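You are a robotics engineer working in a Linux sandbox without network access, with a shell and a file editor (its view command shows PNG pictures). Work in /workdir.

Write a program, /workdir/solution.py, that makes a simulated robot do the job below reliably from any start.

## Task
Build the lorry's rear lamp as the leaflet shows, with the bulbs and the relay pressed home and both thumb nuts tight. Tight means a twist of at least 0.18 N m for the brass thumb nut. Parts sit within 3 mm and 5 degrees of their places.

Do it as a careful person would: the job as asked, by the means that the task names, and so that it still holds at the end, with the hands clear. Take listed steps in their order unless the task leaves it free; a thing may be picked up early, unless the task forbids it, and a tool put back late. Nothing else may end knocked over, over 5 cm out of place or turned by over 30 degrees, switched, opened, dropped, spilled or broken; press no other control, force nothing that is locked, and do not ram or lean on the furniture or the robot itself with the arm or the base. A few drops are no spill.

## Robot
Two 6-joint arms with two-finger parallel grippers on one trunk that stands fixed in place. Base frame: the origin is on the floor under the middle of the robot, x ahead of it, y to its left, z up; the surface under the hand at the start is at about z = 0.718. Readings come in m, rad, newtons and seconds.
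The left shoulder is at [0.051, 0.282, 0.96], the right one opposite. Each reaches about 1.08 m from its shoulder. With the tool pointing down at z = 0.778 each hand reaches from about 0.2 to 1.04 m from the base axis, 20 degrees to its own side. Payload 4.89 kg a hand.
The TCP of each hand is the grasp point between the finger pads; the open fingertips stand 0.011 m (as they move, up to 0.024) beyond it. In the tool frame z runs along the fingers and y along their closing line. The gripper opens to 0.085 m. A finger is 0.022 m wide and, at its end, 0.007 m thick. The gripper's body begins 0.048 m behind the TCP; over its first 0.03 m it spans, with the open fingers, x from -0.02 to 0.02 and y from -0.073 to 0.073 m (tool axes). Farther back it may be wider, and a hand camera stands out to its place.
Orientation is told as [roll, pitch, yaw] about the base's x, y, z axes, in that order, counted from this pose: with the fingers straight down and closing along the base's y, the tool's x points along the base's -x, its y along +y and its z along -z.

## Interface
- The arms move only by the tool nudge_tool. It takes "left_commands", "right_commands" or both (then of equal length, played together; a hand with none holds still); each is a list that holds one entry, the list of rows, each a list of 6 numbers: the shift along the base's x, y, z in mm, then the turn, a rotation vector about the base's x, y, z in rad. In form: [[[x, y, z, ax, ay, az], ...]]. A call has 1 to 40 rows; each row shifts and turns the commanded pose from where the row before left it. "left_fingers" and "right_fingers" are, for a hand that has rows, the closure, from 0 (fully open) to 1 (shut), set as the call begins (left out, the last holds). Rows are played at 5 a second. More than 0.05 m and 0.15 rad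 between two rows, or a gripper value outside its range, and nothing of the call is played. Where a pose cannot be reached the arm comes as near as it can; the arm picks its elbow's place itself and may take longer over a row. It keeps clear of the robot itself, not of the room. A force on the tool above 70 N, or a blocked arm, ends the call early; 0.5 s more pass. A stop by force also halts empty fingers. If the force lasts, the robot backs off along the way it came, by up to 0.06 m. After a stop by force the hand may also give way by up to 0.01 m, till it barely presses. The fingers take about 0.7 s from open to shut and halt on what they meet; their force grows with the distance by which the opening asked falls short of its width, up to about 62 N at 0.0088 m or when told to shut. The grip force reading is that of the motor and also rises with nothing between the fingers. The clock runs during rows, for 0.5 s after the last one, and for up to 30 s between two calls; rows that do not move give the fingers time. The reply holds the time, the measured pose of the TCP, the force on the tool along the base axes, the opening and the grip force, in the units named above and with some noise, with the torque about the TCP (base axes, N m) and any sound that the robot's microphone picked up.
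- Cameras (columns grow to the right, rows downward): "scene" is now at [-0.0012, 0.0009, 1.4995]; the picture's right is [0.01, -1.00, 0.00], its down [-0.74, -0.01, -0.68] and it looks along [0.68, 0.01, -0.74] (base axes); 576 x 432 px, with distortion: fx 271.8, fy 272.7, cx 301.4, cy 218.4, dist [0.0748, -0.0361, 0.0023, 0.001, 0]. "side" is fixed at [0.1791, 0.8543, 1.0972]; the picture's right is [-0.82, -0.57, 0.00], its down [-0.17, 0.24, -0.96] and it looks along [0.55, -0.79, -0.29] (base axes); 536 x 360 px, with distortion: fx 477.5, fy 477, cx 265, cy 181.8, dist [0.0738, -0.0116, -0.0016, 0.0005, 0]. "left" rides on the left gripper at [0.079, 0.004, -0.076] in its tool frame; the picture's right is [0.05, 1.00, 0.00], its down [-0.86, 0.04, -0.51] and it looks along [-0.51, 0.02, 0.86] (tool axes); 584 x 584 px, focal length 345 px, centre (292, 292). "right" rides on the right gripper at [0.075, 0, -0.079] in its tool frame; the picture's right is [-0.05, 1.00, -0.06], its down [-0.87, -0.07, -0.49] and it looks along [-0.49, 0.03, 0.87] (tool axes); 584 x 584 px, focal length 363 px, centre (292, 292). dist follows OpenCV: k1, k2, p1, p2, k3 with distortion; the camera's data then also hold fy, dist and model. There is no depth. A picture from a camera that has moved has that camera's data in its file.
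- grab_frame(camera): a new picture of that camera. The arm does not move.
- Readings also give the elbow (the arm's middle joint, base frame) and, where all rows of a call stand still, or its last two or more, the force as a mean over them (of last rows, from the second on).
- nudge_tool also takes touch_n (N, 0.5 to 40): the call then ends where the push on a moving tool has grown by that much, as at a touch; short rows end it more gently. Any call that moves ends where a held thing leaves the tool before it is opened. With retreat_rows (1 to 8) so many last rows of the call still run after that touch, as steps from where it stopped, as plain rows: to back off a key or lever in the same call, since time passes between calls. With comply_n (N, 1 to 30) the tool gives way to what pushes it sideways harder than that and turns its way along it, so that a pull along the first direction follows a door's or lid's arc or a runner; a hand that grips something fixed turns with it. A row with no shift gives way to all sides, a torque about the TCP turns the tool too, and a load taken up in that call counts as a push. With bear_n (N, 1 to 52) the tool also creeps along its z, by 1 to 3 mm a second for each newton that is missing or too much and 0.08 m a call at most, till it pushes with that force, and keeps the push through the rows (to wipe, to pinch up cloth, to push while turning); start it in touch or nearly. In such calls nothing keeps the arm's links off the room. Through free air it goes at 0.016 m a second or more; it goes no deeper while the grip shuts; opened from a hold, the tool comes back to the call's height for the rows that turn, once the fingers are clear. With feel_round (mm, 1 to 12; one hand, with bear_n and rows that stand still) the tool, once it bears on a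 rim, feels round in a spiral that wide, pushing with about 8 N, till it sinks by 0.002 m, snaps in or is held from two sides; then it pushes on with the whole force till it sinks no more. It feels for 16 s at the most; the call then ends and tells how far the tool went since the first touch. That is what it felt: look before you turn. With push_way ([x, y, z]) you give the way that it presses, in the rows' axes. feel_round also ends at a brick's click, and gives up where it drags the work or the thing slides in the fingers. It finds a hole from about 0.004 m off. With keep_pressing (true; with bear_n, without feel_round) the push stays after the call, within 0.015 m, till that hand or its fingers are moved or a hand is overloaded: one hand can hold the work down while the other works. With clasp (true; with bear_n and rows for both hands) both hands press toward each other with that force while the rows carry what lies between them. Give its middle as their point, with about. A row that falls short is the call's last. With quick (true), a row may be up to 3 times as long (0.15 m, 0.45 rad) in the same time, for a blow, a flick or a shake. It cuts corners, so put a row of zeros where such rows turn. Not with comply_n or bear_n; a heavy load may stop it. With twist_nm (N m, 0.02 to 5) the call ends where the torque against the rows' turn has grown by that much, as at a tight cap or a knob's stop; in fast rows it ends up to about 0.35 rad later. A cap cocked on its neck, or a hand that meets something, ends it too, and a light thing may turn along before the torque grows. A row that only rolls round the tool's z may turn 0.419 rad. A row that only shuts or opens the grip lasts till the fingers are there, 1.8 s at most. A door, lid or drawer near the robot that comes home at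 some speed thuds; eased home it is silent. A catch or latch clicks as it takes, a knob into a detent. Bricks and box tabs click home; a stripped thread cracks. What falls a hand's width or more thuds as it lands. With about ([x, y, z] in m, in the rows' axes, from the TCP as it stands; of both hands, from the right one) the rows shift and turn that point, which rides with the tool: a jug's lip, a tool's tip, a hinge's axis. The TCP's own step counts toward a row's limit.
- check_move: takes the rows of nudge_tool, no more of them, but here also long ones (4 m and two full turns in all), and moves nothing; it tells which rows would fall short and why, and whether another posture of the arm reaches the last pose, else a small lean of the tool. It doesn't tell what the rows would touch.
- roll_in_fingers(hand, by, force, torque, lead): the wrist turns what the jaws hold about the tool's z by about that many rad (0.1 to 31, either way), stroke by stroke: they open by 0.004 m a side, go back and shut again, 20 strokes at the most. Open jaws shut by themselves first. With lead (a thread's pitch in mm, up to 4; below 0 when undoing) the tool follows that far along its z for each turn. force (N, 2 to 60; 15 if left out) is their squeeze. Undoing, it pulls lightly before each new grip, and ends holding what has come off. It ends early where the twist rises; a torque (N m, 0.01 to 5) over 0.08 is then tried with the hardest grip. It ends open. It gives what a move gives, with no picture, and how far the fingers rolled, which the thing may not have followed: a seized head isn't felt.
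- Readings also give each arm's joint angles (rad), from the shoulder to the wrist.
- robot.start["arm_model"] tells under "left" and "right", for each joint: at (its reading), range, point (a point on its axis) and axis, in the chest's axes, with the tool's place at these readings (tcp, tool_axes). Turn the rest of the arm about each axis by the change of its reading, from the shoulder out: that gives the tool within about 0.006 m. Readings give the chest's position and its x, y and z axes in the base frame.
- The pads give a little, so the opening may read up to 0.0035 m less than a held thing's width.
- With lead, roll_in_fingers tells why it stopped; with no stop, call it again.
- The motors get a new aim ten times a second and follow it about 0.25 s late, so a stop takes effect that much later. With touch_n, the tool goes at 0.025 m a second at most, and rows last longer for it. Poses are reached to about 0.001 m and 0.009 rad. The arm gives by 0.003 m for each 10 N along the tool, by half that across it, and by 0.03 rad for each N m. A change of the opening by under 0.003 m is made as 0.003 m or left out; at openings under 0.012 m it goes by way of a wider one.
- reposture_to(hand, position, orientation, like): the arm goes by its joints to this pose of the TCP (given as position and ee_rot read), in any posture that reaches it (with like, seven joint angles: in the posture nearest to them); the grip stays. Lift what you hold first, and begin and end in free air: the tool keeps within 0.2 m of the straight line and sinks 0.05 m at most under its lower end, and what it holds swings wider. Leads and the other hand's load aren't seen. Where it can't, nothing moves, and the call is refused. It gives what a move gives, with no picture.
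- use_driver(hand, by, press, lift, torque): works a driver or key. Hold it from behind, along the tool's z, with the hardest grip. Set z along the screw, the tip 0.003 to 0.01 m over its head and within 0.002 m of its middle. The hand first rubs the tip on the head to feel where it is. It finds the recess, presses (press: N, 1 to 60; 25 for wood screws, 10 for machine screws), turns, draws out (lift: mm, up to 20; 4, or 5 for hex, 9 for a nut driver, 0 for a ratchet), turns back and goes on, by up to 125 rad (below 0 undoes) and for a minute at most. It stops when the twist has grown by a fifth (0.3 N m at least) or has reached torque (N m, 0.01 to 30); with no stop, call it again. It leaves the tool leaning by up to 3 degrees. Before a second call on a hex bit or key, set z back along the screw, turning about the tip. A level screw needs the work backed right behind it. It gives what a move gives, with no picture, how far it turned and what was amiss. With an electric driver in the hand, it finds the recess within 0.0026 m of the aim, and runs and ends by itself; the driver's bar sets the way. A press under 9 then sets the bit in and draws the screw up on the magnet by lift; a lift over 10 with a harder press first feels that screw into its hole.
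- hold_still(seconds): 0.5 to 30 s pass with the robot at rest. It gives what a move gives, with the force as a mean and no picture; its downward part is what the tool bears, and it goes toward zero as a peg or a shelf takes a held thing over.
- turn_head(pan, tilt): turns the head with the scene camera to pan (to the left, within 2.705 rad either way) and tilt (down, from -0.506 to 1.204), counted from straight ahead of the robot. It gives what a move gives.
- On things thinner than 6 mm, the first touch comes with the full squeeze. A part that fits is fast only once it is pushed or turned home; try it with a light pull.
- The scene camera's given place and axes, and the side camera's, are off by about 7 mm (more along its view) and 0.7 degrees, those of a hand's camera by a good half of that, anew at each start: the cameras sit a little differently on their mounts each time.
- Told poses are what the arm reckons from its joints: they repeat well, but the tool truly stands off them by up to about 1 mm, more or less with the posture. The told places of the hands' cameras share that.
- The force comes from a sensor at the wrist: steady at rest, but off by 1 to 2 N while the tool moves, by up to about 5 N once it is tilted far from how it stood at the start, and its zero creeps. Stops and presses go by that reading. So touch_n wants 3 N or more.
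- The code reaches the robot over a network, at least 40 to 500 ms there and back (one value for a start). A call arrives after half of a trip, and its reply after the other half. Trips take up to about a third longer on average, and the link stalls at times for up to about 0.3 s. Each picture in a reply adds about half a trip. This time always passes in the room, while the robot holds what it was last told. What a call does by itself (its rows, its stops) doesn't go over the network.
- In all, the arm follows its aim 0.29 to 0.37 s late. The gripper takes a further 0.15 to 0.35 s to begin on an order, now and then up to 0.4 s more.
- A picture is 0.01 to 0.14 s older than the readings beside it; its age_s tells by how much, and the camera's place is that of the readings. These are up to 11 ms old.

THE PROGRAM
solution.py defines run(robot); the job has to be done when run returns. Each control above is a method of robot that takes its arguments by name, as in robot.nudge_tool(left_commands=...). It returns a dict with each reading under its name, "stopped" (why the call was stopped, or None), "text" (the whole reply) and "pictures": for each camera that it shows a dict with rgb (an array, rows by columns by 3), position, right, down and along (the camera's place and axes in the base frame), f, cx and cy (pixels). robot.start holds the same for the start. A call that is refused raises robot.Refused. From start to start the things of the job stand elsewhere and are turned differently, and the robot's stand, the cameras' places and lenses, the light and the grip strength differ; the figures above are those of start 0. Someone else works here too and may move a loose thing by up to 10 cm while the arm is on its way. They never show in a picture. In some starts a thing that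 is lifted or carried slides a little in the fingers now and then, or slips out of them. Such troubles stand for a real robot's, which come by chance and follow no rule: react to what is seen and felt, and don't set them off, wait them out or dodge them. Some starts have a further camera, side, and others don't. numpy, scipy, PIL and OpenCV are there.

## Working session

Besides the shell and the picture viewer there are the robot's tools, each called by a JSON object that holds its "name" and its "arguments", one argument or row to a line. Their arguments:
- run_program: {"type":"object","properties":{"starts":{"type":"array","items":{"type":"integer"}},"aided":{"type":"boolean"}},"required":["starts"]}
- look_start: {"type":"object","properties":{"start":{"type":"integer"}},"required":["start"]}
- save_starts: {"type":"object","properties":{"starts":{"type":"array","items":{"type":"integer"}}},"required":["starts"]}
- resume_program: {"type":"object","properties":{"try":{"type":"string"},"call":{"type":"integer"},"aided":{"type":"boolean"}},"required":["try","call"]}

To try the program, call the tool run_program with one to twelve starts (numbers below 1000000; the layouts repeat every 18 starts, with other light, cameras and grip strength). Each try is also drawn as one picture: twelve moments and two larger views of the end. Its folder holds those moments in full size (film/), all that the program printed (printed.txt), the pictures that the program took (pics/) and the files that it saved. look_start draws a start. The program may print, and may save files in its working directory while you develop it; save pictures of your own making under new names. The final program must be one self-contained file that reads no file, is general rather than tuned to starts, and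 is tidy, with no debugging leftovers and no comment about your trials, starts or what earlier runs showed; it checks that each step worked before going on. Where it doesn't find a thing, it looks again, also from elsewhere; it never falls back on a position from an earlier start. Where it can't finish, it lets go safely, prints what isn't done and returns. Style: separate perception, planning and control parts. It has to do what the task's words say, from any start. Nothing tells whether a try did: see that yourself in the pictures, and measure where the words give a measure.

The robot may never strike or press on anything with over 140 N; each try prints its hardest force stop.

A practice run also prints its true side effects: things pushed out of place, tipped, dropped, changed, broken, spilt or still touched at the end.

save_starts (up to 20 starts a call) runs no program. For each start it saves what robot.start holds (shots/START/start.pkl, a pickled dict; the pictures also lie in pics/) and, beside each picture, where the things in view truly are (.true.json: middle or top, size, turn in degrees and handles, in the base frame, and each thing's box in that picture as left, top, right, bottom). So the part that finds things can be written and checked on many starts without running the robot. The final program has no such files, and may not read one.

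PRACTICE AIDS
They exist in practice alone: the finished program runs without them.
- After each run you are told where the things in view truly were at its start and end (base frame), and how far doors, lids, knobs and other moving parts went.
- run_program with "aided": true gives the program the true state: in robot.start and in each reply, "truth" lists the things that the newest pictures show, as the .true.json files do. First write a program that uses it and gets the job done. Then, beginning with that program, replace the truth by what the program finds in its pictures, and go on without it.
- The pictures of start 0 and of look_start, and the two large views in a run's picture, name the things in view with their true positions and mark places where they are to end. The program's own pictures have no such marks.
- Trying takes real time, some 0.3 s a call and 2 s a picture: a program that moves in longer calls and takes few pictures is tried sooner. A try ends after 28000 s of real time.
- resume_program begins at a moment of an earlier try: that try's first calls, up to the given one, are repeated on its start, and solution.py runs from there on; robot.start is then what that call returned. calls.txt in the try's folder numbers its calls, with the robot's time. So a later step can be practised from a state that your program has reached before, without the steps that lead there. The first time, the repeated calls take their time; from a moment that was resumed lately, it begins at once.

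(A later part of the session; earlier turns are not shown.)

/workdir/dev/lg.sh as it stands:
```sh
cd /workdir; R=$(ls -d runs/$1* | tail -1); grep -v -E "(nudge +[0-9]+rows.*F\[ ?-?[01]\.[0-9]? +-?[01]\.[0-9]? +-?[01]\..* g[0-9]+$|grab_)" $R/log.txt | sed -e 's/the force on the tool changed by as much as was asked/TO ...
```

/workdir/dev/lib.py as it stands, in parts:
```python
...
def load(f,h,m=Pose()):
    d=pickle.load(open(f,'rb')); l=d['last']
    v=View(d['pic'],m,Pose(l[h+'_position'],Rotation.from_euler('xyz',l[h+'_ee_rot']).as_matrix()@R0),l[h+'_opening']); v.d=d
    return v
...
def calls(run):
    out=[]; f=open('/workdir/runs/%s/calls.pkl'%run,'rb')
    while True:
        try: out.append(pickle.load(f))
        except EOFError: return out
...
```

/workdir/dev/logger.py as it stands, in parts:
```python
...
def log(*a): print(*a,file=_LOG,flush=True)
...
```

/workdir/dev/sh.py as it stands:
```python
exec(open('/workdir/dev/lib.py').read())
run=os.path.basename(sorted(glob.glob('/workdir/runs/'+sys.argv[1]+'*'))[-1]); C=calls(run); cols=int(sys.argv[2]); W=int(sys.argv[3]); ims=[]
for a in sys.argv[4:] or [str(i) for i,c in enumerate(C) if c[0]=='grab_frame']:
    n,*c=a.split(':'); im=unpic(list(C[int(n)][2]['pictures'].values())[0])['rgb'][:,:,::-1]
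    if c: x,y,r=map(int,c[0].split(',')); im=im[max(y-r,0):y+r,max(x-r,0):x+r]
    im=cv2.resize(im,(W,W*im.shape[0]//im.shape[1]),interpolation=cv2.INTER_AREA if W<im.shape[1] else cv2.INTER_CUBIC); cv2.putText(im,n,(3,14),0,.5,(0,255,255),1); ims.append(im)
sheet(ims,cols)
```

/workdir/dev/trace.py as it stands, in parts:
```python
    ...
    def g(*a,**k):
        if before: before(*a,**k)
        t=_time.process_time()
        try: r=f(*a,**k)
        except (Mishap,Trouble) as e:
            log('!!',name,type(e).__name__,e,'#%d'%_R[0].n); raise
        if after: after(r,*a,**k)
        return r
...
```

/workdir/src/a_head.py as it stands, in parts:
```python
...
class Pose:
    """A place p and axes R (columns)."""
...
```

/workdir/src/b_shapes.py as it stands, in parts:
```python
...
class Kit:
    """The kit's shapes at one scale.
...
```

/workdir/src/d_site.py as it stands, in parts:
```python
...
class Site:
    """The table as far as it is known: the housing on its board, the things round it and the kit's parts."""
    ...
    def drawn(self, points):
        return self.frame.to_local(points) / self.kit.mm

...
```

```bash
cd /workdir && sh dev/lg.sh 011_start8 260 | awk '/STEP thumb/{f=1} f' | head -70
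```

```text
==== STEP thumb nut  #356 t716
#357 nudge {'quick': True, 'right_fingers': 0.0} 13rows r t721 p[ 875. -526.8 849.2] r[ 0.2 -20.1 -29.9] F[ 0.8 -0.5 0.4] T[0.07 0.1 0.04] op84.4 g0
#359 nudge {'quick': True, 'right_fingers': 0.0} 9rows r t724 p[ 936.5 -489.6 827.8] r[ 0. 0. 39.7] F[0.4 0.1 0.6] T[0. 0.06 0.02] op84.4 g0
EXAMINE #360 thumb nut at[385.8 202.6 -7.5] t0 err[ 0.5 -0.4 0.2] T0 s0.59
PLAN thumb nut R c0.5 tilt12/12 w25 op41/41 seat
#361 nudge {'quick': True, 'right_fingers': 0.521} 9rows r t730 p[ 888.6 -519.8 778.5] r[ -0.1 11.9 -33.8] F[0.5 0.5 0.3] T[-0.06 0.09 0. ] op40.9 g0
SEEN #362 thumb nut at[385.8 202.6 -7.5] t0 err[ 0.5 -0.4 0.2] T0 s0.66 [-0.2  0.1 -0.1]
#363 nudge {'touch_n': 5} 6rows r t732 p[ 888.6 -519.7 751.3] r[ -0.1 11.9 -33.8] F[ 1.4 1.1 -0.3] T[-0.13 0.23 0.05] op40.9 g0
#364 nudge {'right_fingers': 0.768} 2rows r t735 p[ 888.6 -519.7 751.5] r[ -0.1 11.9 -33.8] F[ 1.3 1. -0.1] T[-0.11 0.21 0.04] op24.3 g30
INHAND #367 thumb nut at[-145. 24. 51.] t0 err[-0.4 0.4 -0.1] T0 s0.13 
#368 nudge {'touch_n': 5} 3rows r t744 p[778.9 8.1 796.2] r[ 0.1 11.9 75. ] F[ 0.9 -1.4 -0.2] T[0.19 0.12 0.02] op24.3 g30
#371 nudge {'touch_n': 5} 7rows r t749 p[779.3 9.6 791.5] r[ 0.1 11.9 75. ] F[-0.2 -0.1 1.2] T[ 0.02 -0.01 0.05] op24.3 g30 @ 5 : TOUCH
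#372 nudge {'bear_n': 8, 'feel_round': 4, 'push_way': [0, 0, -1]} 2rows r t755 p[778.8 8.7 784.5] r[-0.4 11.8 74.9] F[ 0.7 -1.3 2.5] T[0.15 0.06 0.01] op23.9 g28 {'the right tool went since the first touch': [-0.0003, -0.0011, -0.0068]} @ 2 : it sank and bears
#373 nudge {'touch_n': 5} 3rows r t757 p[778.8 8.6 784.5] r[-0.4 11.7 74.9] F[ 1.2 -1.1 1.2] T[0.17 0.14 0.01] op23.9 g28 @ 3 : TOUCH
LOWER #373 True [ 0.  -0.9 -0.8]
#375 nudge {'right_fingers': 0.521} 2rows r t760 p[778.8 8.6 784.5] r[-0.3 11.7 74.9] F[ 0.2 -1.6 0.6] T[0.24 0.03 0.02] op41.2 g0
SEEN #378 thumb nut at[-146.5 24. 28.2] t0 err[-0.2 1.8 0.1] T0 s0.39 [ 0.6 -1.2 -0.4]
#379 nudge {'quick': True, 'right_fingers': 0.591} 5rows r t765 p[778. 5.8 810.8] r[-0.2 0.1 74.9] F[ 0.9 0.2 -0.1] T[-0.03 0.14 0. ] op35.2 g0
#381 nudge {'touch_n': 5} 8rows r t770 p[777.9 5.9 780.2] r[-0.2 0.1 74.9] F[0.8 0.3 0.5] T[-0.02 0.12 0.02] op35.2 g0
#383 roll_ {'by': 20, 'force': 15, 'torque': 0.3, 'lead': 1.0} r t838 p[778.3 4.6 778.5] r[ 0.3 -0.7 -124.5] F[ 0.4 0.7 -0.2] T[-0.11 0.06 0.01] op35.5 g0 {'fingers rolled': 19.199, 'strokes': 7}
#384 nudge {'touch_n': 5} 1rows r t840 p[777.2 5.6 780.2] r[ -0.1 0. -124.5] F[ 0.7 -0.6 -0.3] T[ 0.08 0.11 -0.01] op35.5 g0
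#386 roll_ {'by': 20, 'force': 15, 'torque': 0.3, 'lead': 1.0} r t906 p[777.1 5.3 780. ] r[ 0. 0.1 -134.3] F[ 1.1 0.5 -0.4] T[-0.05 0.17 -0.02] op35.5 g0 {'fingers rolled': 15.882, 'strokes': 6}
#387 nudge {'touch_n': 5} 1rows r t908 p[778.1 6.1 780.9] r[ 0. 0.1 -134.3] F[ 0.9 0.4 -0.6] T[-0.05 0.13 -0.01] op35.5 g0
#388 roll_ {'by': 20, 'force': 15, 'torque': 0.3, 'lead': 1.0} r t933 p[776.5 5.4 780.8] r[ -0.1 0.2 -15.2] F[ 0.4 -0.2 -0.3] T[0.05 0.04 0. ] op35.9 g0 {'fingers rolled': 1.763, 'strokes': 3} the twist at the wrist rose to the torque asked for
SEEN #390 thumb nut at[-146.5 24. 21.5] t0 err[ 0.8 0.8 -0.2] T0 s0.47 [ 0.  -0.9  0.1]
==== STEP thumb nut  #390 t935
#391 nudge {'quick': True, 'right_fingers': 0.0} 11rows r t939 p[ 793.3 -363.6 850. ] r[ 0.3 -20.1 -30.4] F[-0.3 0.2 0.2] T[-0.03 -0.03 0.01] op85.1 g0
#393 nudge {'quick': True, 'right_fingers': 0.0} 9rows r t942 p[ 854.7 -326.2 828.2] r[ 0. 0.1 40. ] F[ 0. 0.5 -0.5] T[-0.06 0.02 0.01] op85.1 g0
EXAMINE #394 thumb nut at[226.5 96.4 -7.5] t0 err[0.5 0.3 0.2] T0 s0.52
PLAN thumb nut R c0.6 tilt0/0 w25 op41/41 seat
#395 nudge {'quick': True, 'right_fingers': 0.521} 11rows r t949 p[ 804.1 -354.3 777.2] r[ 0. 0. -67.8] F[0.6 0.3 0.5] T[-0.03 0.11 0.02] op41.2 g0
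SEEN #397 thumb nut at[226.5 96.4 -7.5] t0 err[0.5 0.3 0.2] T0 s0.54 [-0.3 -0.  -0.1]
#398 nudge {'touch_n': 5} 6rows r t953 p[ 803.1 -354.2 750.2] r[ 0. 0. -67.8] F[0. 0. 0.2] T[0.01 0.01 0.01] op41.2 g0
#401 nudge {'right_fingers': 0.768} 2rows r t958 p[ 803.4 -354.5 750.4] r[ 0. 0. -67.8] F[0.1 0.9 0.3] T[-0.11 0.04 0. ] op24.3 g29
INHAND #404 thumb nut at[147. 24.2 51.8] t0 err[0.4 0.6 0.6] T0 s0.12 
#405 nudge {'touch_n': 5} 3rows r t967 p[ 744.1 -271.6 795.4] r[-0.1 -0.2 60. ] F[0.1 0.9 0.3] T[-0.12 0.04 0.01] op24.3 g30
#406 nudge {'touch_n': 5} 7rows r t969 p[ 744. -271.4 784.3] r[-0.1 -0.2 60. ] F[0.9 0.7 0.6] T[0. 0.09 0.02] op24.3 g29 @ 6 : TOUCH
LOWER #406 True [-0.1 -0.3 -0.1]
#408 nudge {'right_fingers': 0.521} 2rows r t972 p[ 744. -271.4 784.3] r[-0.1 -0.2 60. ] F[0.3 0.4 0.3] T[-0.04 0.07 0.02] op40.5 g0
SEEN #411 thumb nut at[146.5 24. 28.2] t0 err[0.2 0.1 0.1] T0 s0.47 [ 0.2 -0.1  0. ]
#412 nudge {'quick': True, 'right_fingers': 0.591} 4rows r t978 p[ 743.8 -271.4 811.3] r[-0.2 0.2 75. ] F[ 0. 1.3 -0.7] T[-0.17 0. -0.01] op34.4 g0
#417 nudge {'touch_n': 5} 8rows r t986 p[ 744.3 -271.1 780.7] r[-0.1 -0.3 75. ] F[0.3 0.3 0. ] T[-0.04 0.05 0.03] op34.4 g0
#418 roll_ {'by': 20, 'force': 15, 'torque': 0.3, 'lead': 1.0} r t1055 p[ 744.2 -270.7 779.3] r[ 0.6 -0.4 -144.5] F[ 0.2 0.4 -0.8] T[-0.05 0.04 0.02] op35.9 g0 {'fingers rolled': 19.548, 'strokes': 7}
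#419 nudge {'touch_n': 5} 1rows r t1056 p[ 744.3 -270.9 780.4] r[ -0.3 -0.2 -144.5] F[-0.5 -0.6 -0.5] T[ 0.09 -0.05 0. ] op35.9 g0
#420 roll_ {'by': 20, 'force': 15, 'torque': 0.3, 'lead': 1.0} r t1122 p[ 743.9 -270.9 779. ] r[ 0.3 0.4 -154.2] F[ 0.2 0.3 -0.4] T[-0.03 0.06 0.01] op36.9 g0 {'fingers rolled': 15.882, 'strokes': 6}
#421 nudge {'touch_n': 5} 1rows r t1123 p[ 743.9 -271.2 780.7] r[ 0. -0.1 -154.2] F[ 0.1 0.9 -0.5] T[-0.11 0.05 0. ] op36.9 g0
#422 roll_ {'by': 20, 'force': 15, 'torque': 0.3, 'lead': 1.0} r t1150 p[ 743.4 -270.9 781.1] r[ -0.1 0. -21.6] F[ 0.2 0.4 -0.9] T[-0.05 0.04 0. ] op35.9 g0 {'fingers rolled': 1.763, 'strokes': 3} the twist at the wrist rose to the torque asked for
SEEN #424 thumb nut at[146.5 24. 21.5] t0 err[ 0.2 0.1 -0.2] T0 s0.50 [ 0.4 -0.4  0.3]
==== STEP relay  #424 t1152
#425 nudge {'quick': True, 'right_fingers': 0.0} 7rows r t1154 p[ 796.4 -416.4 860.2] r[ -0.1 -19.9 -21.8] F[-0.7 -0.5 -0.8] T[ 0.04 -0.12 0.04] op85.1 g0
#427 nudge {'quick': True, 'right_fingers': 0.0} 9rows r t1158 p[ 856.4 -372.9 839.2] r[ 0.1 0.2 48.2] F[-0.1 0.4 -0.2] T[-0.05 0.01 0.03] op84.7 g0
EXAMINE #428 relay at[275.2 111.4 -1. ] t90 err[ 0. -0.4 0.4] T90 s0.57
PLAN relay R c4.1 tilt35/55 w27 op43/43 [340. 140.   0.]
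#429 nudge {'quick': True, 'right_fingers': 0.498} 16rows r t1163 p[ 805.6 -420.1 791.6] r[ -0.1 35.2 -112. ] F[1.2 2.7 1.1] T[-0.39 0.21 -0.09] op43.1 g0
#430 nudge 2rows r t1164 p[ 804.9 -418.7 791.6] r[ 0.1 34.7 -112.4] F[2. 3.4 0. ] T[-0.38 0.27 -0.06] op43.1 g0
#431 nudge 2rows r t1166 p[ 804.8 -418.9 790.6] r[ 0. 35.1 -112. ] F[1.3 2.9 0.8] T[-0.38 0.22 -0.1 ] op43.1 g0
#432 nudge 2rows r t1167 p[ 805.6 -419.4 791.3] r[ 0. 35.1 -112. ] F[0.8 2.6 0.3] T[-0.32 0.14 -0.15] op43.1 g0
SEEN #433 relay at[275.2 111.4 -1. ] t90 err[ 0. -0.4 0.4] T90 s0.78 [-0.4  0.2 -0. ]
#434 nudge {'touch_n': 5} 8rows r t1170 p[ 805.3 -419.7 752.4] r[ 0. 35.2 -112. ] F[1.1 2.6 0.7] T[-0.34 0.2 -0.1 ] op43.1 g0
#435 nudge {'right_fingers': 0.745} 2rows r t1173 p[ 805.3 -419.7 752.3] r[ 0. 35.1 -112. ] F[1.1 2.4 0.7] T[-0.32 0.19 -0.11] op26.4 g30
#436 nudge 1rows r t1174 p[ 805.3 -419.7 752.3] r[ 0. 35.1 -112. ] F[0.9 2.7 1. ] T[-0.38 0.19 -0.12] op26.4 g30
INHAND #438 relay at[339.4 139.5 37.3] t0 err[-0.8 -0.3 -0.2] T0 s0.16 
#439 nudge {'touch_n': 5} 3rows r t1183 p[ 815.4 -464.7 780.3] r[ 0.6 -55. -7.5] F[0.8 0.3 1. ] T[-0.03 0.19 -0.06] op26.4 g30
#440 nudge {'touch_n': 5} 8rows r t1186 p[ 815.2 -464.4 765.2] r[ 0.3 -55.2 -7.3] F[0.5 0.6 1.5] T[-0.08 0.07 -0.08] op26.4 g30 @ 8 : TOUCH
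LOWER #440 True [-0.5  0.6  0.3]
#442 nudge {'right_fingers': 0.498} 2rows r t1189 p[ 815.2 -464.4 765.2] r[ 0.4 -55.2 -7.3] F[0.5 0.4 0.4] T[-0.05 0.06 -0.06] op42.4 g0
SEEN #445 relay at[340. 140. 9.5] t0 err[-0.4 0.1 -0.6] T0 s0.62 [0.2 0.3 0.6]
#446 nudge {'quick': True, 'right_fingers': 0.0} 9rows r t1195 p[ 817.5 -474.3 875.3] r[ 0.1 -19.9 -29.8] F[-0.2 0.3 0.3] T[-0.03 -0.01 0.01] op85.1 g0
#448 nudge {'quick': True, 'right_fingers': 0.0} 9rows r t1198 p[ 882.8 -439.6 854. ] r[ 0. 0.2 40.2] F[-0.1 1.2 -0.3] T[-0.16 0. 0.03] op85.1 g0
EXAMINE #449 relay at[339.3 140.2 9.5] t0 err[-0.1 0.7 -0.6] T0 s0.74
```

View /workdir/runs/011_start8/film.png

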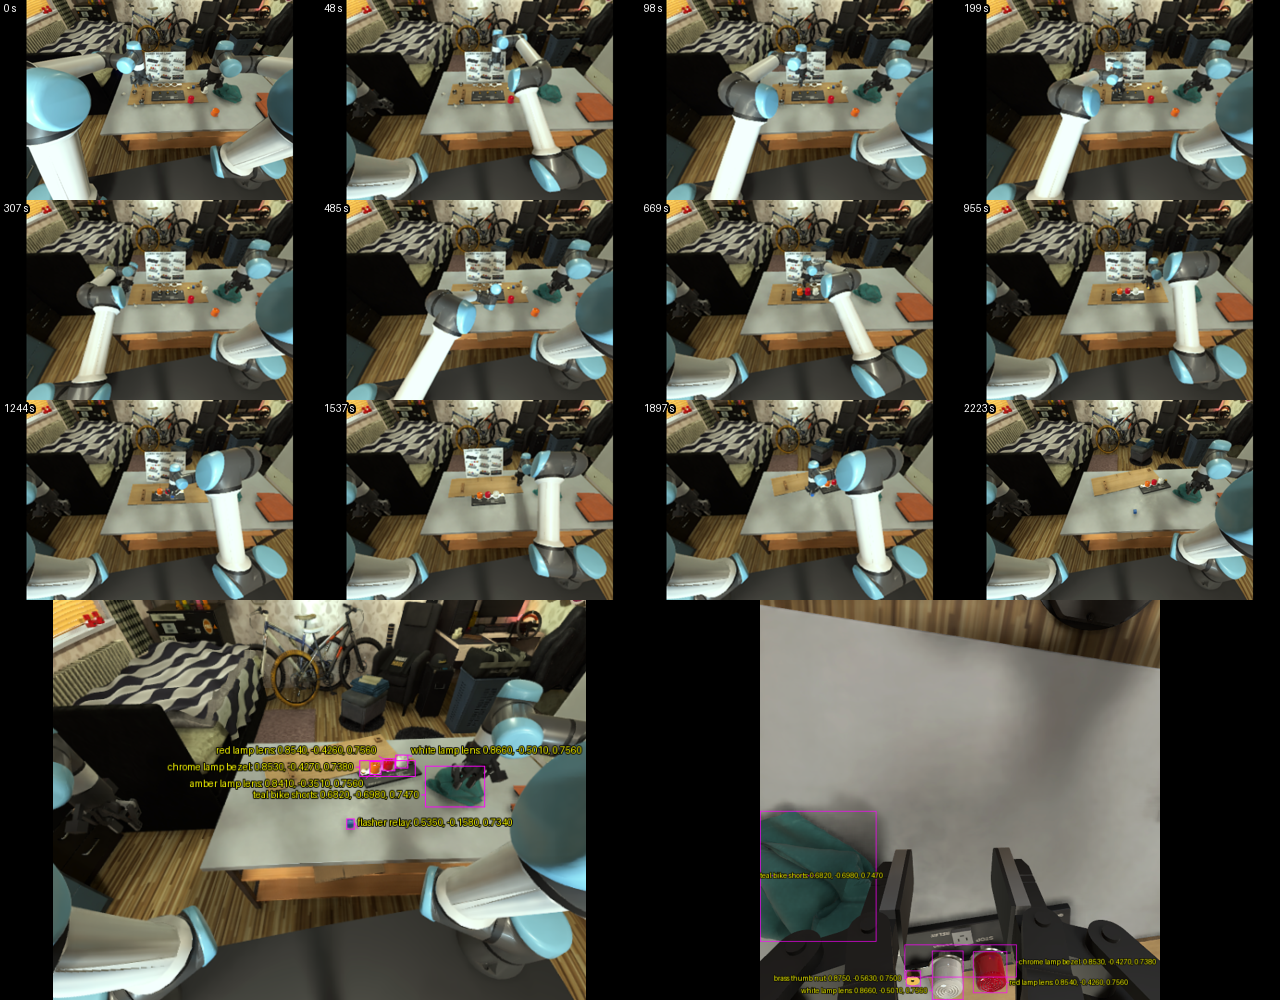

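```bash
cd /workdir && sh dev/lg.sh 011_start8 250 | awk '/EXAMINE #449/{f=1} f' | head -62
```

```text
EXAMINE #449 relay at[339.3 140.2 9.5] t0 err[-0.1 0.7 -0.6] T0 s0.74
PLAN relay R c0.3 tilt0/0 w27 op43/43 seat
#450 nudge {'quick': True, 'right_fingers': 0.498} 11rows r t1203 p[ 832. -466.5 805.9] r[ 0.1 0.1 -96.5] F[-0.2 0. -0.2] T[0.01 0. 0.01] op43.1 g0
SEEN #451 relay at[339.3 140.2 9.5] t0 err[-0.1 0.7 -0.6] T0 s0.82 [-0.2 -0.4  0.2]
#452 nudge {'touch_n': 5} 8rows r t1206 p[ 832. -466.5 767.8] r[ 0.1 0.1 -96.5] F[0.3 0.8 0. ] T[-0.12 0.06 0.02] op43.1 g0
#453 nudge {'right_fingers': 0.745} 2rows r t1208 p[ 832. -466.5 767.9] r[ 0.1 0.1 -96.5] F[0.5 1.1 0.4] T[-0.15 0.1 0.02] op26.8 g30
INHAND #456 relay at[ 40.3 -41.7 45.5] t0 err[-0.6 -0.1 -0.4] T0 s0.11 
#457 nudge {'touch_n': 5} 3rows r t1216 p[ 694.3 -163.3 790.6] r[ 0. 0.1 -6.7] F[ 0.6 0.1 -0.2] T[-0.01 0.1 0.02] op26.8 g29
#458 nudge {'touch_n': 5} 7rows r t1218 p[ 693.6 -163.4 783.4] r[ 0. 0.2 -6.8] F[-0.3 0.4 -1.8] T[-0.02 -0.04 -0.01] op26.8 g30 @ 5 : TOUCH
#459 nudge {'bear_n': 8, 'feel_round': 4, 'push_way': [0, 0, -1]} 2rows r t1225 p[ 692.6 -163.6 781.3] r[ 0.5 -1.3 -6.7] F[1. 0.4 0.3] T[-0.15 0.04 0.03] op26.8 g30 {'the right tool went since the first touch': [-0.0014, -0.0003, -0.0018]} @ 2 : it s
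#460 nudge {'touch_n': 5} 4rows r t1226 p[ 692.6 -163.6 781.3] r[ 0.6 -1.2 -6.7] F[-0.2 0.9 0.9] T[-0.13 0. 0.02] op26.8 g30 @ 3 : TOUCH
#461 nudge {'bear_n': 8, 'feel_round': 4, 'push_way': [0, 0, -1]} 2rows r t1233 p[ 692.3 -164.3 780.8] r[ 1.4 -1.6 -7. ] F[1.1 1.7 0.6] T[-0.01 -0.04 0.01] op26.8 g30 {'the right tool went since the first touch': [-0.0003, -0.0005, -0.0003]} @ 2 : it
LOWER #461 False [-2.  -1.5  3. ]
#462 nudge 4rows r t1235 p[ 692.7 -164.6 798.2] r[ 1.3 -1. -7.2] F[ 1.5 1. -11.3] T[ 0. 0.36 -0.13] op26.8 g30
INHAND #463 relay at[ 41.6 -43. 41.5] t2 err[-0.1 -0.1 -0.2] T2 s0.27 
#464 nudge {'touch_n': 5} 3rows r t1237 p[ 692.2 -164.9 793.6] r[ 1.3 -0.3 -7.3] F[-2.6 0.3 -7.6] T[-0.05 0.2 -0.01] op26.8 g29 @ 3 : TOUCH
#465 nudge {'touch_n': 5} 8rows r t1239 p[ 692.6 -163.9 782.8] r[ 0.5 -0.4 -7.3] F[-2.1 -0.4 -2.5] T[-0.17 0.1 0.02] op26.8 g30 @ 6 : TOUCH
#466 nudge {'bear_n': 8, 'feel_round': 6, 'push_way': [0, 0, -1]} 2rows r t1244 p[ 691.4 -164.8 782.1] r[ 1.7 -1.6 -7.2] F[0.2 1.3 0.7] T[-0.05 0.03 0.01] op26.4 g29 {'the right tool went since the first touch': [-0.0009, -0.0007, -0.0006]} @ 2 : it 
LOWER #466 False [-2.9 -2.   4.3]
#467 nudge 4rows r t1246 p[ 691.8 -164.5 798. ] r[ 1.7 -1.7 -7.4] F[ 4. 2.2 -8.9] T[-0.11 -0.02 -0.16] op26.4 g29
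INHAND #468 relay at[ 41.4 -43.7 41.3] t2 err[-0.7 0.1 -0.4] T2 s0.55 
#469 nudge {'touch_n': 5} 3rows r t1248 p[ 691.9 -164.5 796.3] r[ 1.5 -1.4 -7. ] F[ 0.4 0.3 -0.9] T[-0.03 0.07 -0.01] op26.4 g29 @ 3 : TOUCH
#470 nudge {'touch_n': 5} 9rows r t1250 p[ 692.9 -164.4 786.8] r[ 1.5 -1.4 -7. ] F[0.4 0.6 1. ] T[-0.05 0.02 0.01] op26.4 g30 @ 6 : TOUCH
#471 nudge {'bear_n': 8, 'feel_round': 8, 'push_way': [0, 0, -1]} 2rows r t1263 p[ 689.6 -163.5 781.8] r[ 0. -0.9 -7.6] F[ 0.7 -1.1 0.2] T[-0.1 0.12 -0.02] op26.4 g30 {'the right tool went since the first touch': [-0.0033, 0.0009, -0.0048]} @ 2 : it 
#472 nudge {'touch_n': 5} 5rows r t1264 p[ 689.6 -163.6 781.8] r[ 0.1 -0.9 -7.7] F[ 0.6 -0.2 0.3] T[-0.04 0.06 -0.03] op26.4 g30 @ 3 : TOUCH
#473 nudge {'bear_n': 8, 'feel_round': 8, 'push_way': [0, 0, -1]} 2rows r t1271 p[ 689.3 -164.5 781.5] r[ 1.4 -1.1 -7.5] F[ 0.3 1.4 -0.1] T[0.09 0.02 0.02] op26.4 g30 {'the right tool went since the first touch': [-0.0003, -0.0009, -0.0004]} @ 2 : it
LOWER #473 False [-5.  -1.7  3.7]
#474 nudge 4rows r t1273 p[ 689.7 -164.4 797.8] r[ 1.1 -0.5 -7.9] F[ 1.5 0.9 -12. ] T[-0.08 0.33 -0.18] op26.4 g30
!! set_down Mishap it would not go in #474
#475 nudge 8rows r t1276 p[ 534.4 -157.6 778.6] r[ 1.1 -1.2 -7.4] F[-1.2 -0.5 8.8] T[-0.15 0.19 0. ] op26.8 g29
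#476 nudge {'touch_n': 5} 9rows r t1277 p[ 534.7 -157.4 778.6] r[ 1.1 -1.2 -7.4] F[0.8 0.6 0.4] T[-0.08 0.08 0.01] op26.8 g30 @ 2 : TOUCH
#477 nudge {'right_fingers': 0.567} 2rows r t1279 p[ 534.6 -157.4 778.6] r[ 1.1 -1.2 -7.4] F[ 0.4 0.9 -0.3] T[-0.12 0.07 0. ] op36.5 g0
#480 nudge {'quick': True, 'right_fingers': 0.0} 8rows r t1285 p[ 520.2 -165. 886.5] r[ 0.3 -19.7 -30.2] F[-0.3 -0.9 0.2] T[ 0.13 -0.05 0.06] op85.1 g0
#482 nudge {'quick': True, 'right_fingers': 0.0} 10rows r t1288 p[ 584.4 -130.9 865.2] r[ 0.1 -0.1 39.7] F[0.5 0. 0.7] T[-0.01 0.08 0.01] op85.1 g0
EXAMINE #483 relay at[ 53.9 -210.7 20.3] t0 err[ 0.2 0.4 -0.4] T0 s0.70
PLAN relay R c0.1 tilt0/0 w27 op43/43 seat
#484 nudge {'quick': True, 'right_fingers': 0.498} 6rows r t1292 p[ 531.6 -157.4 816.4] r[ 0.1 0.3 -7.6] F[ 0.5 -0.3 0.2] T[0.06 0.09 0. ] op43.1 g0
SEEN #488 relay at[ 53.9 -210.7 20.3] t0 err[ 0.2 0.4 -0.4] T0 s0.76 [ 0.  -0.3  0. ]
#489 nudge {'touch_n': 5} 8rows r t1299 p[ 533. -156.5 778.2] r[ 0. 0.4 -7.4] F[ 0.6 -0.1 0.2] T[0.01 0.09 0. ] op43.1 g0
#490 nudge {'right_fingers': 0.745} 2rows r t1302 p[ 532.9 -156.5 778.2] r[ 0. 0.3 -7.4] F[0.6 0. 0.2] T[0.01 0.1 0.01] op26.4 g31
#492 nudge 9rows r t1306 p[ 690.5 -163.1 802.2] r[ 0.1 0.7 -6.7] F[-12.2 -1.9 3.2] T[-0.08 0.3 0.05] op26.4 g30
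INHAND #493 relay at[ 40.7 -45.6 45.5] t1 err[-0.4 -0.1 -0.4] T0 s0.81 
#494 nudge {'touch_n': 5} 3rows r t1308 p[ 690.9 -163. 802.1] r[ 0.1 1. -6.6] F[-8.9 -1.5 2.4] T[-0.11 0.17 0.02] op26.4 g30 @ 3 : TOUCH
#495 nudge {'touch_n': 5} 11rows r t1309 p[ 690.8 -163. 802.2] r[-0.1 1. -6.8] F[-7.8 -1.6 1.1] T[-0.07 0.24 0.03] op26.4 g30 @ 3 : TOUCH
#496 nudge {'bear_n': 8, 'feel_round': 4, 'push_way': [0, 0, -1]} 2rows r t1314 p[ 686.8 -164.3 793.9] r[ 0.7 -1.5 -6.7] F[ 0.7 0.4 -0.2] T[-0.07 0.16 0.01] op26.4 g30 {'the right tool went since the first touch': [-0.0041, -0.0014, -0.0084]} @ 2 : i
#497 nudge {'touch_n': 5} 8rows r t1316 p[ 686.6 -164.8 792.4] r[ 0.7 -1.4 -6.7] F[ 0.2 0.2 -0.3] T[-0.02 0.09 0. ] op26.4 g30 @ 4 : TOUCH
#498 nudge {'bear_n': 8, 'feel_round': 4, 'push_way': [0, 0, -1]} 2rows r t1319 p[ 685.8 -164.4 773.2] r[ 0.1 -1.5 -6.1] F[0.7 0.2 0.5] T[-0.06 0.09 0.01] op26.4 g30 {'the right tool went since the first touch': [-0.0006, 0.0005, -0.0169]} @ 2 : it s
#499 nudge {'touch_n': 5} 2rows r t1321 p[ 685.8 -164.4 773.2] r[ 0.1 -1.6 -6.1] F[0.5 0.3 0.1] T[-0.05 0.04 0.02] op26.4 g30 @ 2 : TOUCH
LOWER #499 True [-8.  -1.7 -4.7]
#501 nudge {'right_fingers': 0.498} 2rows r t1324 p[ 682.6 -164.7 772.2] r[ 0.1 -1.2 -6. ] F[-7.8 -0.6 -0.6] T[-0.05 0.17 0.06] op42.0 g0
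#502 nudge 1rows r t1325 p[ 682.7 -164.7 772.2] r[ 0.1 -1.2 -6. ] F[-7.9 -0.3 -0.3] T[-0.09 0.14 0.04] op42.0 g0
NOTSEEN #504 relay at[ 40. -42. 20.] t0 err[19.1 0.2 6.3] T90 s-0.06 [-0.  -0.6 -0. ]
#505 nudge {'quick': True, 'right_fingers': 0.0} 8rows r t1330 p[ 679.8 -170.3 885.4] r[ 0.1 -19.9 -29.9] F[ 0.2 -1. 0.1] T[0.13 0.01 0.05] op84.7 g0
#507 nudge {'quick': True, 'right_fingers': 0.0} 10rows r t1334 p[ 744.3 -135.8 864.1] r[ 0.1 -0.1 39.9] F[ 0. 0. -0.7] T[0. 0.01 0.02] op84.7 g0
EXAMINE #508 relay None was at[ 40. -42. 20.] t0 err[19.1 0.2 6.3] T90
#509 nudge {'quick': True, 'right_fingers': 0.0} 6rows r t1337 p[ 743.8 -139.3 933.4] r[ 0.2 15. 45.1] F[-0.5 -0.6 -0.7] T[ 0.06 -0.02 0.03] op84.7 g0
#511 nudge {'quick': True, 'right_fingers': 0.0} 8rows r t1340 p[ 717.6 -212.9 933.6] r[ 0. 15.1 -45.1] F[ 0.8 1.4 -0.4] T[-0.18 0.17 0.02] op84.7 g0
#513 nudge {'quick': True, 'right_fingers': 0.0} 8rows r t1343 p[ 658.3 -181.9 937.1] r[-0.1 -9.7 -0.1] F[ 0.8 -0.1 0.1] T[0.02 0.1 0. ] op84.7 g0
SEARCH #514 0 relay at[ 43.7 -73.1 13.7] t90 err[-10.7 0.3 0.4] T90
#515 nudge {'quick': True, 'right_fingers': 0.0} 13rows r t1347 p[ 655.1 -154.7 873.1] r[ 0.2 -20. -88. ] F[ 0.2 -1. 0. ] T[0.12 0.02 0.06] op84.7 g0
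#517 nudge {'quick': True, 'right_fingers': 0.0} 11rows r t1351 p[ 719.4 -191.4 853.1] r[ 0. 0.1 -17.9] F[0.6 0.9 0. ] T[-0.13 0.09 0.01] op84.7 g0
EXAMINE #518 relay at[ 42.6 -62.2 13.9] t89 err[-0.3 0.1 0.5] T90 s0.70
```

```bash
cd /workdir && cat > dev/tr.py <<'EOF'
exec(open('/workdir/dev/lib.py').read())
def keeps(run):
    out=[]; f=open('/workdir/runs/%s/keep.pkl'%run,'rb')
    while True:
        try: out.append(pickle.load(f))
        except EOFError: return out
run=os.path.basename(sorted(glob.glob('/workdir/runs/'+sys.argv[1]))[-1]); C=calls(run); K=keeps(run)
s=[k for k in K if k[0]=='site'][0][2]; site=Site(Pose(*s['frame']),Kit(s['scale']))
pat=sys.argv[2].split(','); lo,hi=(map(int,sys.argv[3].split('-')) if len(sys.argv)>3 else (0,10**6)); last={}
for i,(n,kw,rep) in enumerate(C):
    if lo<=i<=hi and n=='grab_frame':
        for t in rep.get('truth') or []:
            if any(p in t['name'] for p in pat):
                c=site.drawn(np.array(t['centre'])).round(1); key=(t['name'],tuple(c),t.get('tilt'))
                if key not in last: print(i,t['name'],c,{k:v for k,v in t.items() if k in('tilt','turn','yaw','size')}); last[key]=1
EOF
python3 dev/tr.py 011_start8 housing,relay,bezel,board 440-500; python3 dev/sh.py 011_start8 3 420 456 463 468
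```

```text
445 chrome lamp bezel [ 1.5 24.2 10.2] {'size': [0.305, 0.069, 0.01], 'yaw': -97.0, 'tilt': 0}
445 flasher relay [340.  140.4  10.2] {'size': [0.027, 0.027, 0.039], 'yaw': 173.0, 'tilt': 0}
445 lamp kit board [  0.1  53.6 -11.9] {'size': [0.742, 0.286, 0.024], 'yaw': -97.0, 'tilt': 0}
445 rear lamp housing [ 0.2 -0.3  6. ] {'size': [0.314, 0.126, 0.04], 'yaw': -97.0, 'tilt': 0}
456 flasher relay [ 40.1 -41.   45.9] {'size': [0.027, 0.027, 0.039], 'yaw': -96.0, 'tilt': 0}
463 chrome lamp bezel [ 2.7 23.3 17.5] {'size': [0.305, 0.069, 0.01], 'yaw': -97.0, 'tilt': 7}
463 flasher relay [ 41.4 -43.   41.7] {'size': [0.027, 0.027, 0.039], 'yaw': -97.0, 'tilt': 2}
463 rear lamp housing [ 1.4 -1.2 16.5] {'size': [0.314, 0.126, 0.04], 'yaw': -97.0, 'tilt': 7}
468 chrome lamp bezel [ 2.7 23.3 15.4] {'size': [0.305, 0.069, 0.01], 'yaw': -97.0, 'tilt': 8}
468 rear lamp housing [ 1.5 -2.3 15.4] {'size': [0.314, 0.126, 0.04], 'yaw': -98.0, 'tilt': 8}
481 chrome lamp bezel [  15.9 -146.7    0.7] {'size': [0.305, 0.069, 0.01], 'yaw': -97.0, 'tilt': 0}
481 flasher relay [  54.3 -210.8   20.7] {'size': [0.027, 0.027, 0.039], 'yaw': -97.0, 'tilt': 0}
481 rear lamp housing [  14.6 -171.2   -3.5] {'size': [0.314, 0.126, 0.04], 'yaw': -97.0, 'tilt': 0}
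493 chrome lamp bezel [  0.6 -20.4   0.7] {'size': [0.305, 0.069, 0.01], 'yaw': -94.0, 'tilt': 0}
493 flasher relay [ 40.6 -45.2  45.9] {'size': [0.027, 0.027, 0.039], 'yaw': -97.0, 'tilt': 0}
493 rear lamp housing [  1.4 -44.7  -3.5] {'size': [0.314, 0.126, 0.04], 'yaw': -94.0, 'tilt': 0}
493 lamp kit board [-21.5 170.7 -11.9] {'size': [0.742, 0.286, 0.024], 'yaw': -94.0, 'tilt': 0}
```

View /workdir/pics/m.png

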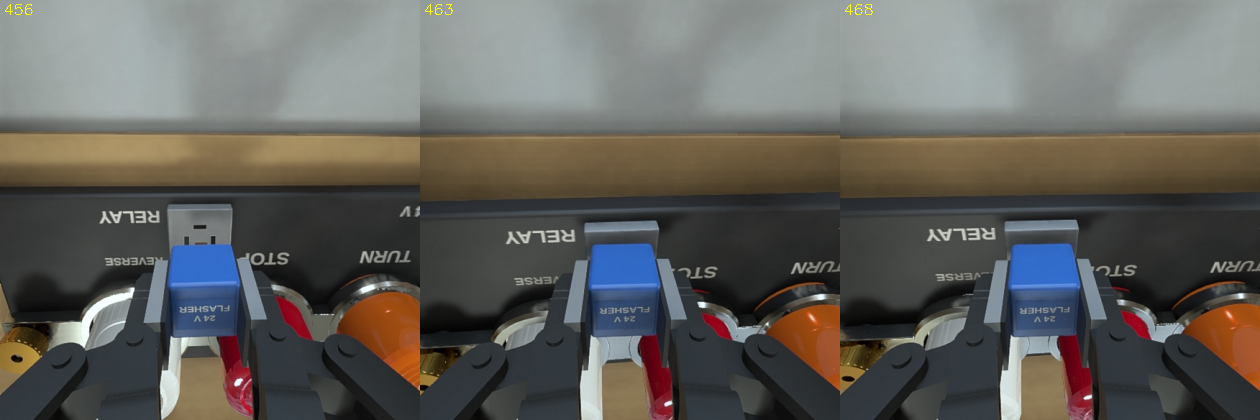

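```bash
cd /workdir && for r in 9 11; do echo == $r; sh dev/lg.sh "011_start$r/" 215 | awk '/STEP relay/{f=1} f' | awk '/seat$/{g=1} g' | grep -v quick | head -34; done
```

```text
== 9
== 11grep: runs/011_start9/solution.py/log.txt: Not a directory
grep: runs/011_start11/solution.py/log.txt: Not a directory
```

```bash
cd /workdir && for r in 6 10; do echo == $r; sh dev/lg.sh "011_start$r/" 330 | awk '/STEP relay/{f=1} f' | awk '/seat$/{g=1} g' | awk '/INHAND/{g=1} g' | grep -v quick | sed -e "s/'push_way': .0, 0, -1.//; s/the right tool went since the first touch//;s/the left tool went since the first touch//" | head -10; done
```

```text
== 6
== 10grep: runs/011_start6/solution.py/log.txt: Not a directory
grep: runs/011_start10/solution.py/log.txt: Not a directory
```

```bash
cd /workdir && cat > dev/lg.sh <<'EOF'
cd /workdir; R=runs/$1; grep -v -E "(nudge +[0-9]+rows.*F\[ ?-?[01]\.[0-9]? +-?[01]\.[0-9]? +-?[01]\..* g[0-9]+$|grab_|'quick.*g[0-9]+$)" $R/log.txt | sed -e "s/the force on the tool changed by as much as was asked/TOUCH/; s/; the commanded pose is now the measured one//; s/stopped in row/@/; s/(left hand)//; s/(right hand)//; s/, 'push_way': .0, 0, -1.//; s/'the \(right\|left\) tool went since the first touch': //; s/nudge //; s/'//g; s/\(right\|left\)_fingers/f/" | cut -c1-${2:-300}
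EOF
for r in 9 11; do echo == $r; sh dev/lg.sh "011_start$r" 215 | awk '/STEP relay/{f=1} f' | awk '/seat$/{g=1} g' | awk '/INHAND/{g=1} g'| head -24; done; for r in 6 10; do echo == $r; sh dev/lg.sh "011_start$r" 330 | awk '/STEP relay/{f=1} f' | awk '/seat$/{g=1} g' | awk '/INHAND/{g=1} g' | head -9; done
```

```text
== 9
INHAND #532 relay at[ 39.3 -41.8 44.9] t0 err[0.5 0.5 0.1] T0 s0.51 
#533 {touch_n: 5} 3rows r t1293 p[657.3 41.7 796.7] r[0. 0.2 7. ] F[ 0.1 -0.2 0. ] T[ 0.03 0.01 -0.01] op27.7 g23
#535 {touch_n: 5} 8rows r t1296 p[656.5 41.1 790.2] r[ 0.1 -0.2 7. ] F[ 0.2 1.2 -2. ] T[ 0.04 0.11 -0.03] op27.7 g23 @ 4 : TOUCH
#536 {bear_n: 8, feel_round: 4} 2rows r t1302 p[656.6 41.9 786.7] r[-1.3 0. 7.4] F[ 0. -0.1 0.5] T[ 0.04 0.01 -0.03] op27.7 g23 {[0.0001, 0.0012, -0.0019]} @ 2 : it sank and bears again, or is held from two sides
#537 {touch_n: 5} 4rows r t1303 p[656.6 41.9 786.7] r[-1.3 0. 7.4] F[ 0.3 -0.4 -0.3] T[ 0.08 -0.03 -0.03] op27.7 g23 @ 3 : TOUCH
#538 {bear_n: 8, feel_round: 4} 2rows r t1310 p[656.4 41.3 785.7] r[-0.2 -0.5 7.5] F[-0.2 0.4 0.4] T[ 0.11 -0.03 0.01] op27.7 g23 {[-0.0002, -0.0008, -0.0006]} @ 2 : it sank and bears again, or is held from two side
LOWER #538 False [-0.5  0.5  2.5]
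#539 4rows r t1312 p[656.5 41.2 803.6] r[-0.3 0. 7. ] F[ 1.8 0.5 -12.5] T[ 0. 0.32 -0.28] op28.1 g23
INHAND #540 relay at[ 39.7 -42.4 40.7] t0 err[ 1. 0. -0.1] T3 s0.59 
#541 {touch_n: 5} 3rows r t1313 p[655.8 40.5 798.7] r[ 0. -0.1 7.2] F[-2.9 -1.6 -7.5] T[-0.04 0.15 -0.02] op28.1 g24 @ 3 : TOUCH
#542 {touch_n: 5} 8rows r t1315 p[655.8 40.2 788. ] r[0. 0. 7.4] F[-4.5 -2.7 -3.8] T[-0.08 0.21 -0.01] op27.7 g23 @ 6 : TOUCH
#543 {bear_n: 8, feel_round: 6} 2rows r t1333 p[653.5 39.4 785.6] r[ 0.6 -4.2 6.2] F[ 0.5 -13.3 9.5] T[-0.45 0.09 0.03] op27.7 g24 {[-0.0024, -0.0006, -0.0023]}
#544 {touch_n: 5} 4rows r t1334 p[653.6 39.4 785.6] r[ 0.5 -4.1 6.1] F[-1.7 -1.4 -1.2] T[-0.02 0.12 0. ] op27.7 g23 @ 3 : TOUCH
LOWER #544 True [-3.3 -1.4  2.4]
#546 {f: 0.486} 2rows r t1336 p[653.6 39.4 785.6] r[ 0.5 -4.1 6.1] F[ 0.4 -0.3 -0.3] T[0.05 0.04 0. ] op43.6 g0
SEEN #549 relay at[ 40. -42. 20.] t0 err[ 3.4 0.8 -2.5] T0 s0.44 [ 0.1 -0.7 -0. ]
#552 {touch_n: 4} 13rows r t1345 p[656.4 41.3 808. ] r[ 0.1 -0.1 30.2] F[0.4 0. 0.4] T[-0.01 0.03 -0.02] op0.0 g42 @ 10 : TOUCH
#553 1rows r t1346 p[656.3 41.3 807.9] r[ 0.1 -0.1 30.2] F[-0.5 -0.4 3.9] T[-0.05 0.09 -0.03] op0.0 g42
#554 1rows r t1347 p[656.4 41.4 807.9] r[ 0.1 -0.1 30.2] F[-1.6 -1.2 10.3] T[-0.09 0.17 -0.02] op0.0 g43
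#555 1rows r t1348 p[656.5 41.5 807.8] r[ 0.1 0. 30.2] F[-2.5 -1.5 14.2] T[-0.13 0.2 -0.02] op0.0 g42
#556 1rows r t1348 p[656.7 41.3 807.8] r[ 0.2 0. 30.2] F[-3.6 -0.8 20.3] T[-0.12 0.29 0. ] op0.0 g43
#557 1rows r t1349 p[656.8 41.6 807.5] r[ 0.1 0.1 30.2] F[-4.1 -2.4 24.1] T[-0.19 0.38 0.01] op0.0 g43
#558 1rows r t1350 p[657.1 41.8 804.6] r[ 0.1 0.1 30.3] F[-4.6 -2.8 24.4] T[-0.18 0.47 0.03] op0.0 g43 {heard: snap}
SEEN #560 relay at[ 40. -42. 17.5] t0 err[ 2.4 0.8 -2. ] T1 s0.40 [-1.1 -0.4 -0.7]
== 11
INHAND #512 relay at[ 40.3 -42.3 44.8] t0 err[ 0.9 -0.2 -0.1] T0 s0.67 
#513 {touch_n: 5} 3rows r t1174 p[742.9 -89.2 792.6] r[-0.1 -0.1 -5.8] F[0.8 0. 1.1] T[-0.01 0.12 -0.02] op25.9 g27
#515 {touch_n: 5} 8rows r t1176 p[743.2 -88.7 785.4] r[-0.1 -0.1 -5.8] F[0.5 0.2 1.1] T[-0.03 0.09 -0.01] op25.9 g27 @ 5 : TOUCH
#516 {bear_n: 8, feel_round: 4} 2rows r t1184 p[743. -89.6 784.2] r[ 1.2 0.2 -6. ] F[0.7 0.8 1.9] T[0.02 0.06 0. ] op25.9 g28 {[0.0001, -0.001, -0.0013]} @ 2 : it sank and bears again, or is held from two sides
LOWER #516 False [-0.1 -0.7  3.8]
#517 4rows r t1185 p[743.7 -89.9 799.9] r[ 0.9 0.8 -6.3] F[ 1.3 0.3 -10. ] T[-0.08 0.37 -0.14] op25.9 g28
INHAND #518 relay at[ 40.6 -41.6 40.8] t1 err[ 0.5 0.4 -0.8] T1 s0.65 
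#519 {touch_n: 5} 3rows r t1187 p[742.6 -90.4 795.3] r[ 1.1 0.6 -6.1] F[-1.6 -0.2 -5. ] T[-0.05 0.21 -0.03] op25.9 g27 @ 3 : TOUCH
#520 {touch_n: 5} 8rows r t1189 p[742.2 -90. 785.4] r[ 0.7 0.9 -6.1] F[-3.9 -0.5 -0.8] T[-0.04 0.21 -0.02] op25.9 g27 @ 5 : TOUCH
#521 {bear_n: 8, feel_round: 6} 2rows r t1194 p[741.2 -90.9 784.2] r[ 2. -0.8 -5.5] F[-0.6 0.1 -0.4] T[-0.03 0.12 0. ] op25.9 g27 {[-0.0012, -0.0007, -0.0011]} @ 2 : it sank and bears again, or is held from two side
LOWER #521 False [-1.9 -2.   3.8]
#522 4rows r t1196 p[741.2 -91.1 800.7] r[ 1.7 -0.2 -5.6] F[ 0.8 0.2 -9.5] T[-0.07 0.38 -0.13] op25.9 g27
INHAND #523 relay at[ 41.8 -43.7 41.7] t2 err[ 0.4 0.5 -1. ] T2 s0.34 
#524 {touch_n: 5} 3rows r t1198 p[740.9 -91.4 793.7] r[ 1.5 -0.8 -5.5] F[-1.8 -1.2 -5.6] T[-0.1 0.08 -0.04] op25.9 g27 @ 3 : TOUCH
#525 {touch_n: 5} 8rows r t1200 p[740.9 -90. 785.3] r[ 1.1 -0.8 -5.4] F[-4.6 -0.6 -1.2] T[-0.03 0.25 -0.03] op25.9 g27 @ 5 : TOUCH
#526 {bear_n: 8, feel_round: 8} 2rows r t1217 p[737.2 -90.6 782.8] r[ 1.7 -5.5 -3.1] F[ 1.3 -14.4 9.7] T[-0.32 0.12 -0.72] op26.4 g29 {[-0.0039, -0.0008, -0.0023]}
#527 {touch_n: 5} 4rows r t1218 p[737.2 -90.4 782.8] r[ 1.4 -5.6 -3.1] F[-0.8 -0.7 -1.3] T[-0.15 0.11 -0.1 ] op26.4 g28 @ 3 : TOUCH
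LOWER #527 True [-5.9 -1.5  2.4]
#529 {f: 0.504} 2rows r t1220 p[737.2 -90.4 782.8] r[ 1.5 -5.6 -3.1] F[-0.3 0.1 1. ] T[-0.02 -0.01 -0.04] op42.4 g0
SEEN #532 relay at[ 40. -42. 20.] t0 err[ 4.2 1.1 -3.3] T2 s0.41 [-0.5 -1.  -0.4]
#535 {touch_n: 4} 13rows r t1229 p[743.7 -88.5 805.9] r[ 0. -0.2 15.1] F[0.2 0.5 1.2] T[-0.1 0.02 -0.01] op0.0 g38 @ 9 : TOUCH
#536 1rows r t1230 p[744. -88.4 805.7] r[ 0. -0.3 15.1] F[0.2 0.8 4.1] T[-0.15 0.05 -0.03] op0.0 g37
#537 1rows r t1231 p[744.2 -88.3 805.6] r[ 0.1 -0.1 15.1] F[ 1.1 -0.5 9.8] T[-0.1 0.06 -0.02] op0.0 g37
#538 1rows r t1232 p[744.2 -88.5 805.3] r[ 0.2 -0.2 15.1] F[ 0.2 0.6 14.2] T[-0.03 0.05 -0.05] op0.0 g37
== 6
INHAND #555 relay at[ 41.3 -41.6 45.5] t0 err[ 0.5 -0.8 -0.5] T0 s0.62 
#556 {touch_n: 5} 3rows r t1308 p[618.9 115.3 791.8] r[ 0.1 -0.3 178.5] F[ 0.4 -0.6 0.7] T[ 0.11 0.07 -0.01] op26.5 g29
#560 {touch_n: 5} 8rows r t1313 p[617.9 116.7 783.7] r[ 0. -0.3 179. ] F[ 0.4 -0.1 -0.3] T[ 0.08 0.02 -0.01] op26.5 g29 @ 6 : TOUCH
#561 {bear_n: 8, feel_round: 4} 2rows r t1322 p[617.9 115.9 781.5] r[ -1.1 -0.4 179.1] F[-0.8 0.4 1.3] T[ 0.18 -0.01 0.03] op26.5 g29 {[0.0001, -0.0009, -0.0017]} @ 2 : it sank and bears again, or is held from two sides
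#562 {touch_n: 5} 4rows r t1323 p[617.8 116. 781.5] r[ -1. -0.4 179.1] F[-0.4 -0.2 0.9] T[ 0.15 -0.06 0.01] op26.5 g29 @ 3 : TOUCH
#563 {bear_n: 8, feel_round: 4} 2rows r t1330 p[617.9 115.2 781.1] r[ -1.8 -0.3 178.8] F[-0.3 0. 0.5] T[0.09 0.03 0.01] op26.5 g29 {[0.0, -0.0006, -0.0005]} @ 2 : it sank and bears again, or is held from two sides
LOWER #563 False [-0.2 -1.2  2.2]
#564 4rows r t1332 p[617.4 114.4 801.9] r[ -1.7 -0.5 178.6] F[ -0.3 -0.3 -10.4] T[-0.18 0.4 -0.05] op26.5 g29
INHAND #565 relay at[ 41.5 -42.9 44.3] t2 err[ 0.3 -0.9 -1.7] T2 s0.37 
== 10
INHAND #506 relay at[ 39.2 -42.4 44.4] t0 err[-1.1 -0. 2.1] T1 s0.09 MOVED at[ 39.3 -54. 31.5] t32 err[-12.5 0.6 -10.6] T1 s0.29
#507 11rows r t1306 p[666.4 -47.4 816. ] r[ 0.5 -32.2 -3.4] F[0.5 2.1 0.7] T[-0.2 0.08 -0.15] op27.6 g21
#508 {touch_n: 5} 3rows r t1308 p[666.6 -47.2 805.1] r[ 0.6 -32.2 -3.4] F[-0.2 2.2 0.9] T[-0.23 0.03 -0.16] op27.6 g21
#509 2rows r t1309 p[666.5 -48.2 805.3] r[ -0.1 -31.7 -3.1] F[0.1 2.4 0.4] T[-0.24 0.03 -0.16] op27.6 g21
#510 {touch_n: 5} 8rows r t1312 p[666.8 -48.3 786.6] r[ -0.1 -32. -3.1] F[-0.4 1.7 1.5] T[-0.15 -0.09 -0.11] op27.6 g21 @ 8 : TOUCH
LOWER #510 True [ 0.1 -0.1 -5.4]
#512 {f: 0.488} 2rows r t1315 p[667. -48.3 786.7] r[ -0.1 -31.6 -3.5] F[0.2 2.4 1.4] T[-0.25 0.08 -0.17] op43.7 g0
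#513 1rows r t1316 p[667. -48.3 786.8] r[ -0.1 -31.6 -3.5] F[0. 2.4 0.8] T[-0.25 0.02 -0.18] op43.7 g0
#514 4rows r t1318 p[666.6 -48.2 819.3] r[ -0.1 -31.6 -3.5] F[0. 2.1 0.7] T[-0.2 0. -0.17] op43.7 g0
```

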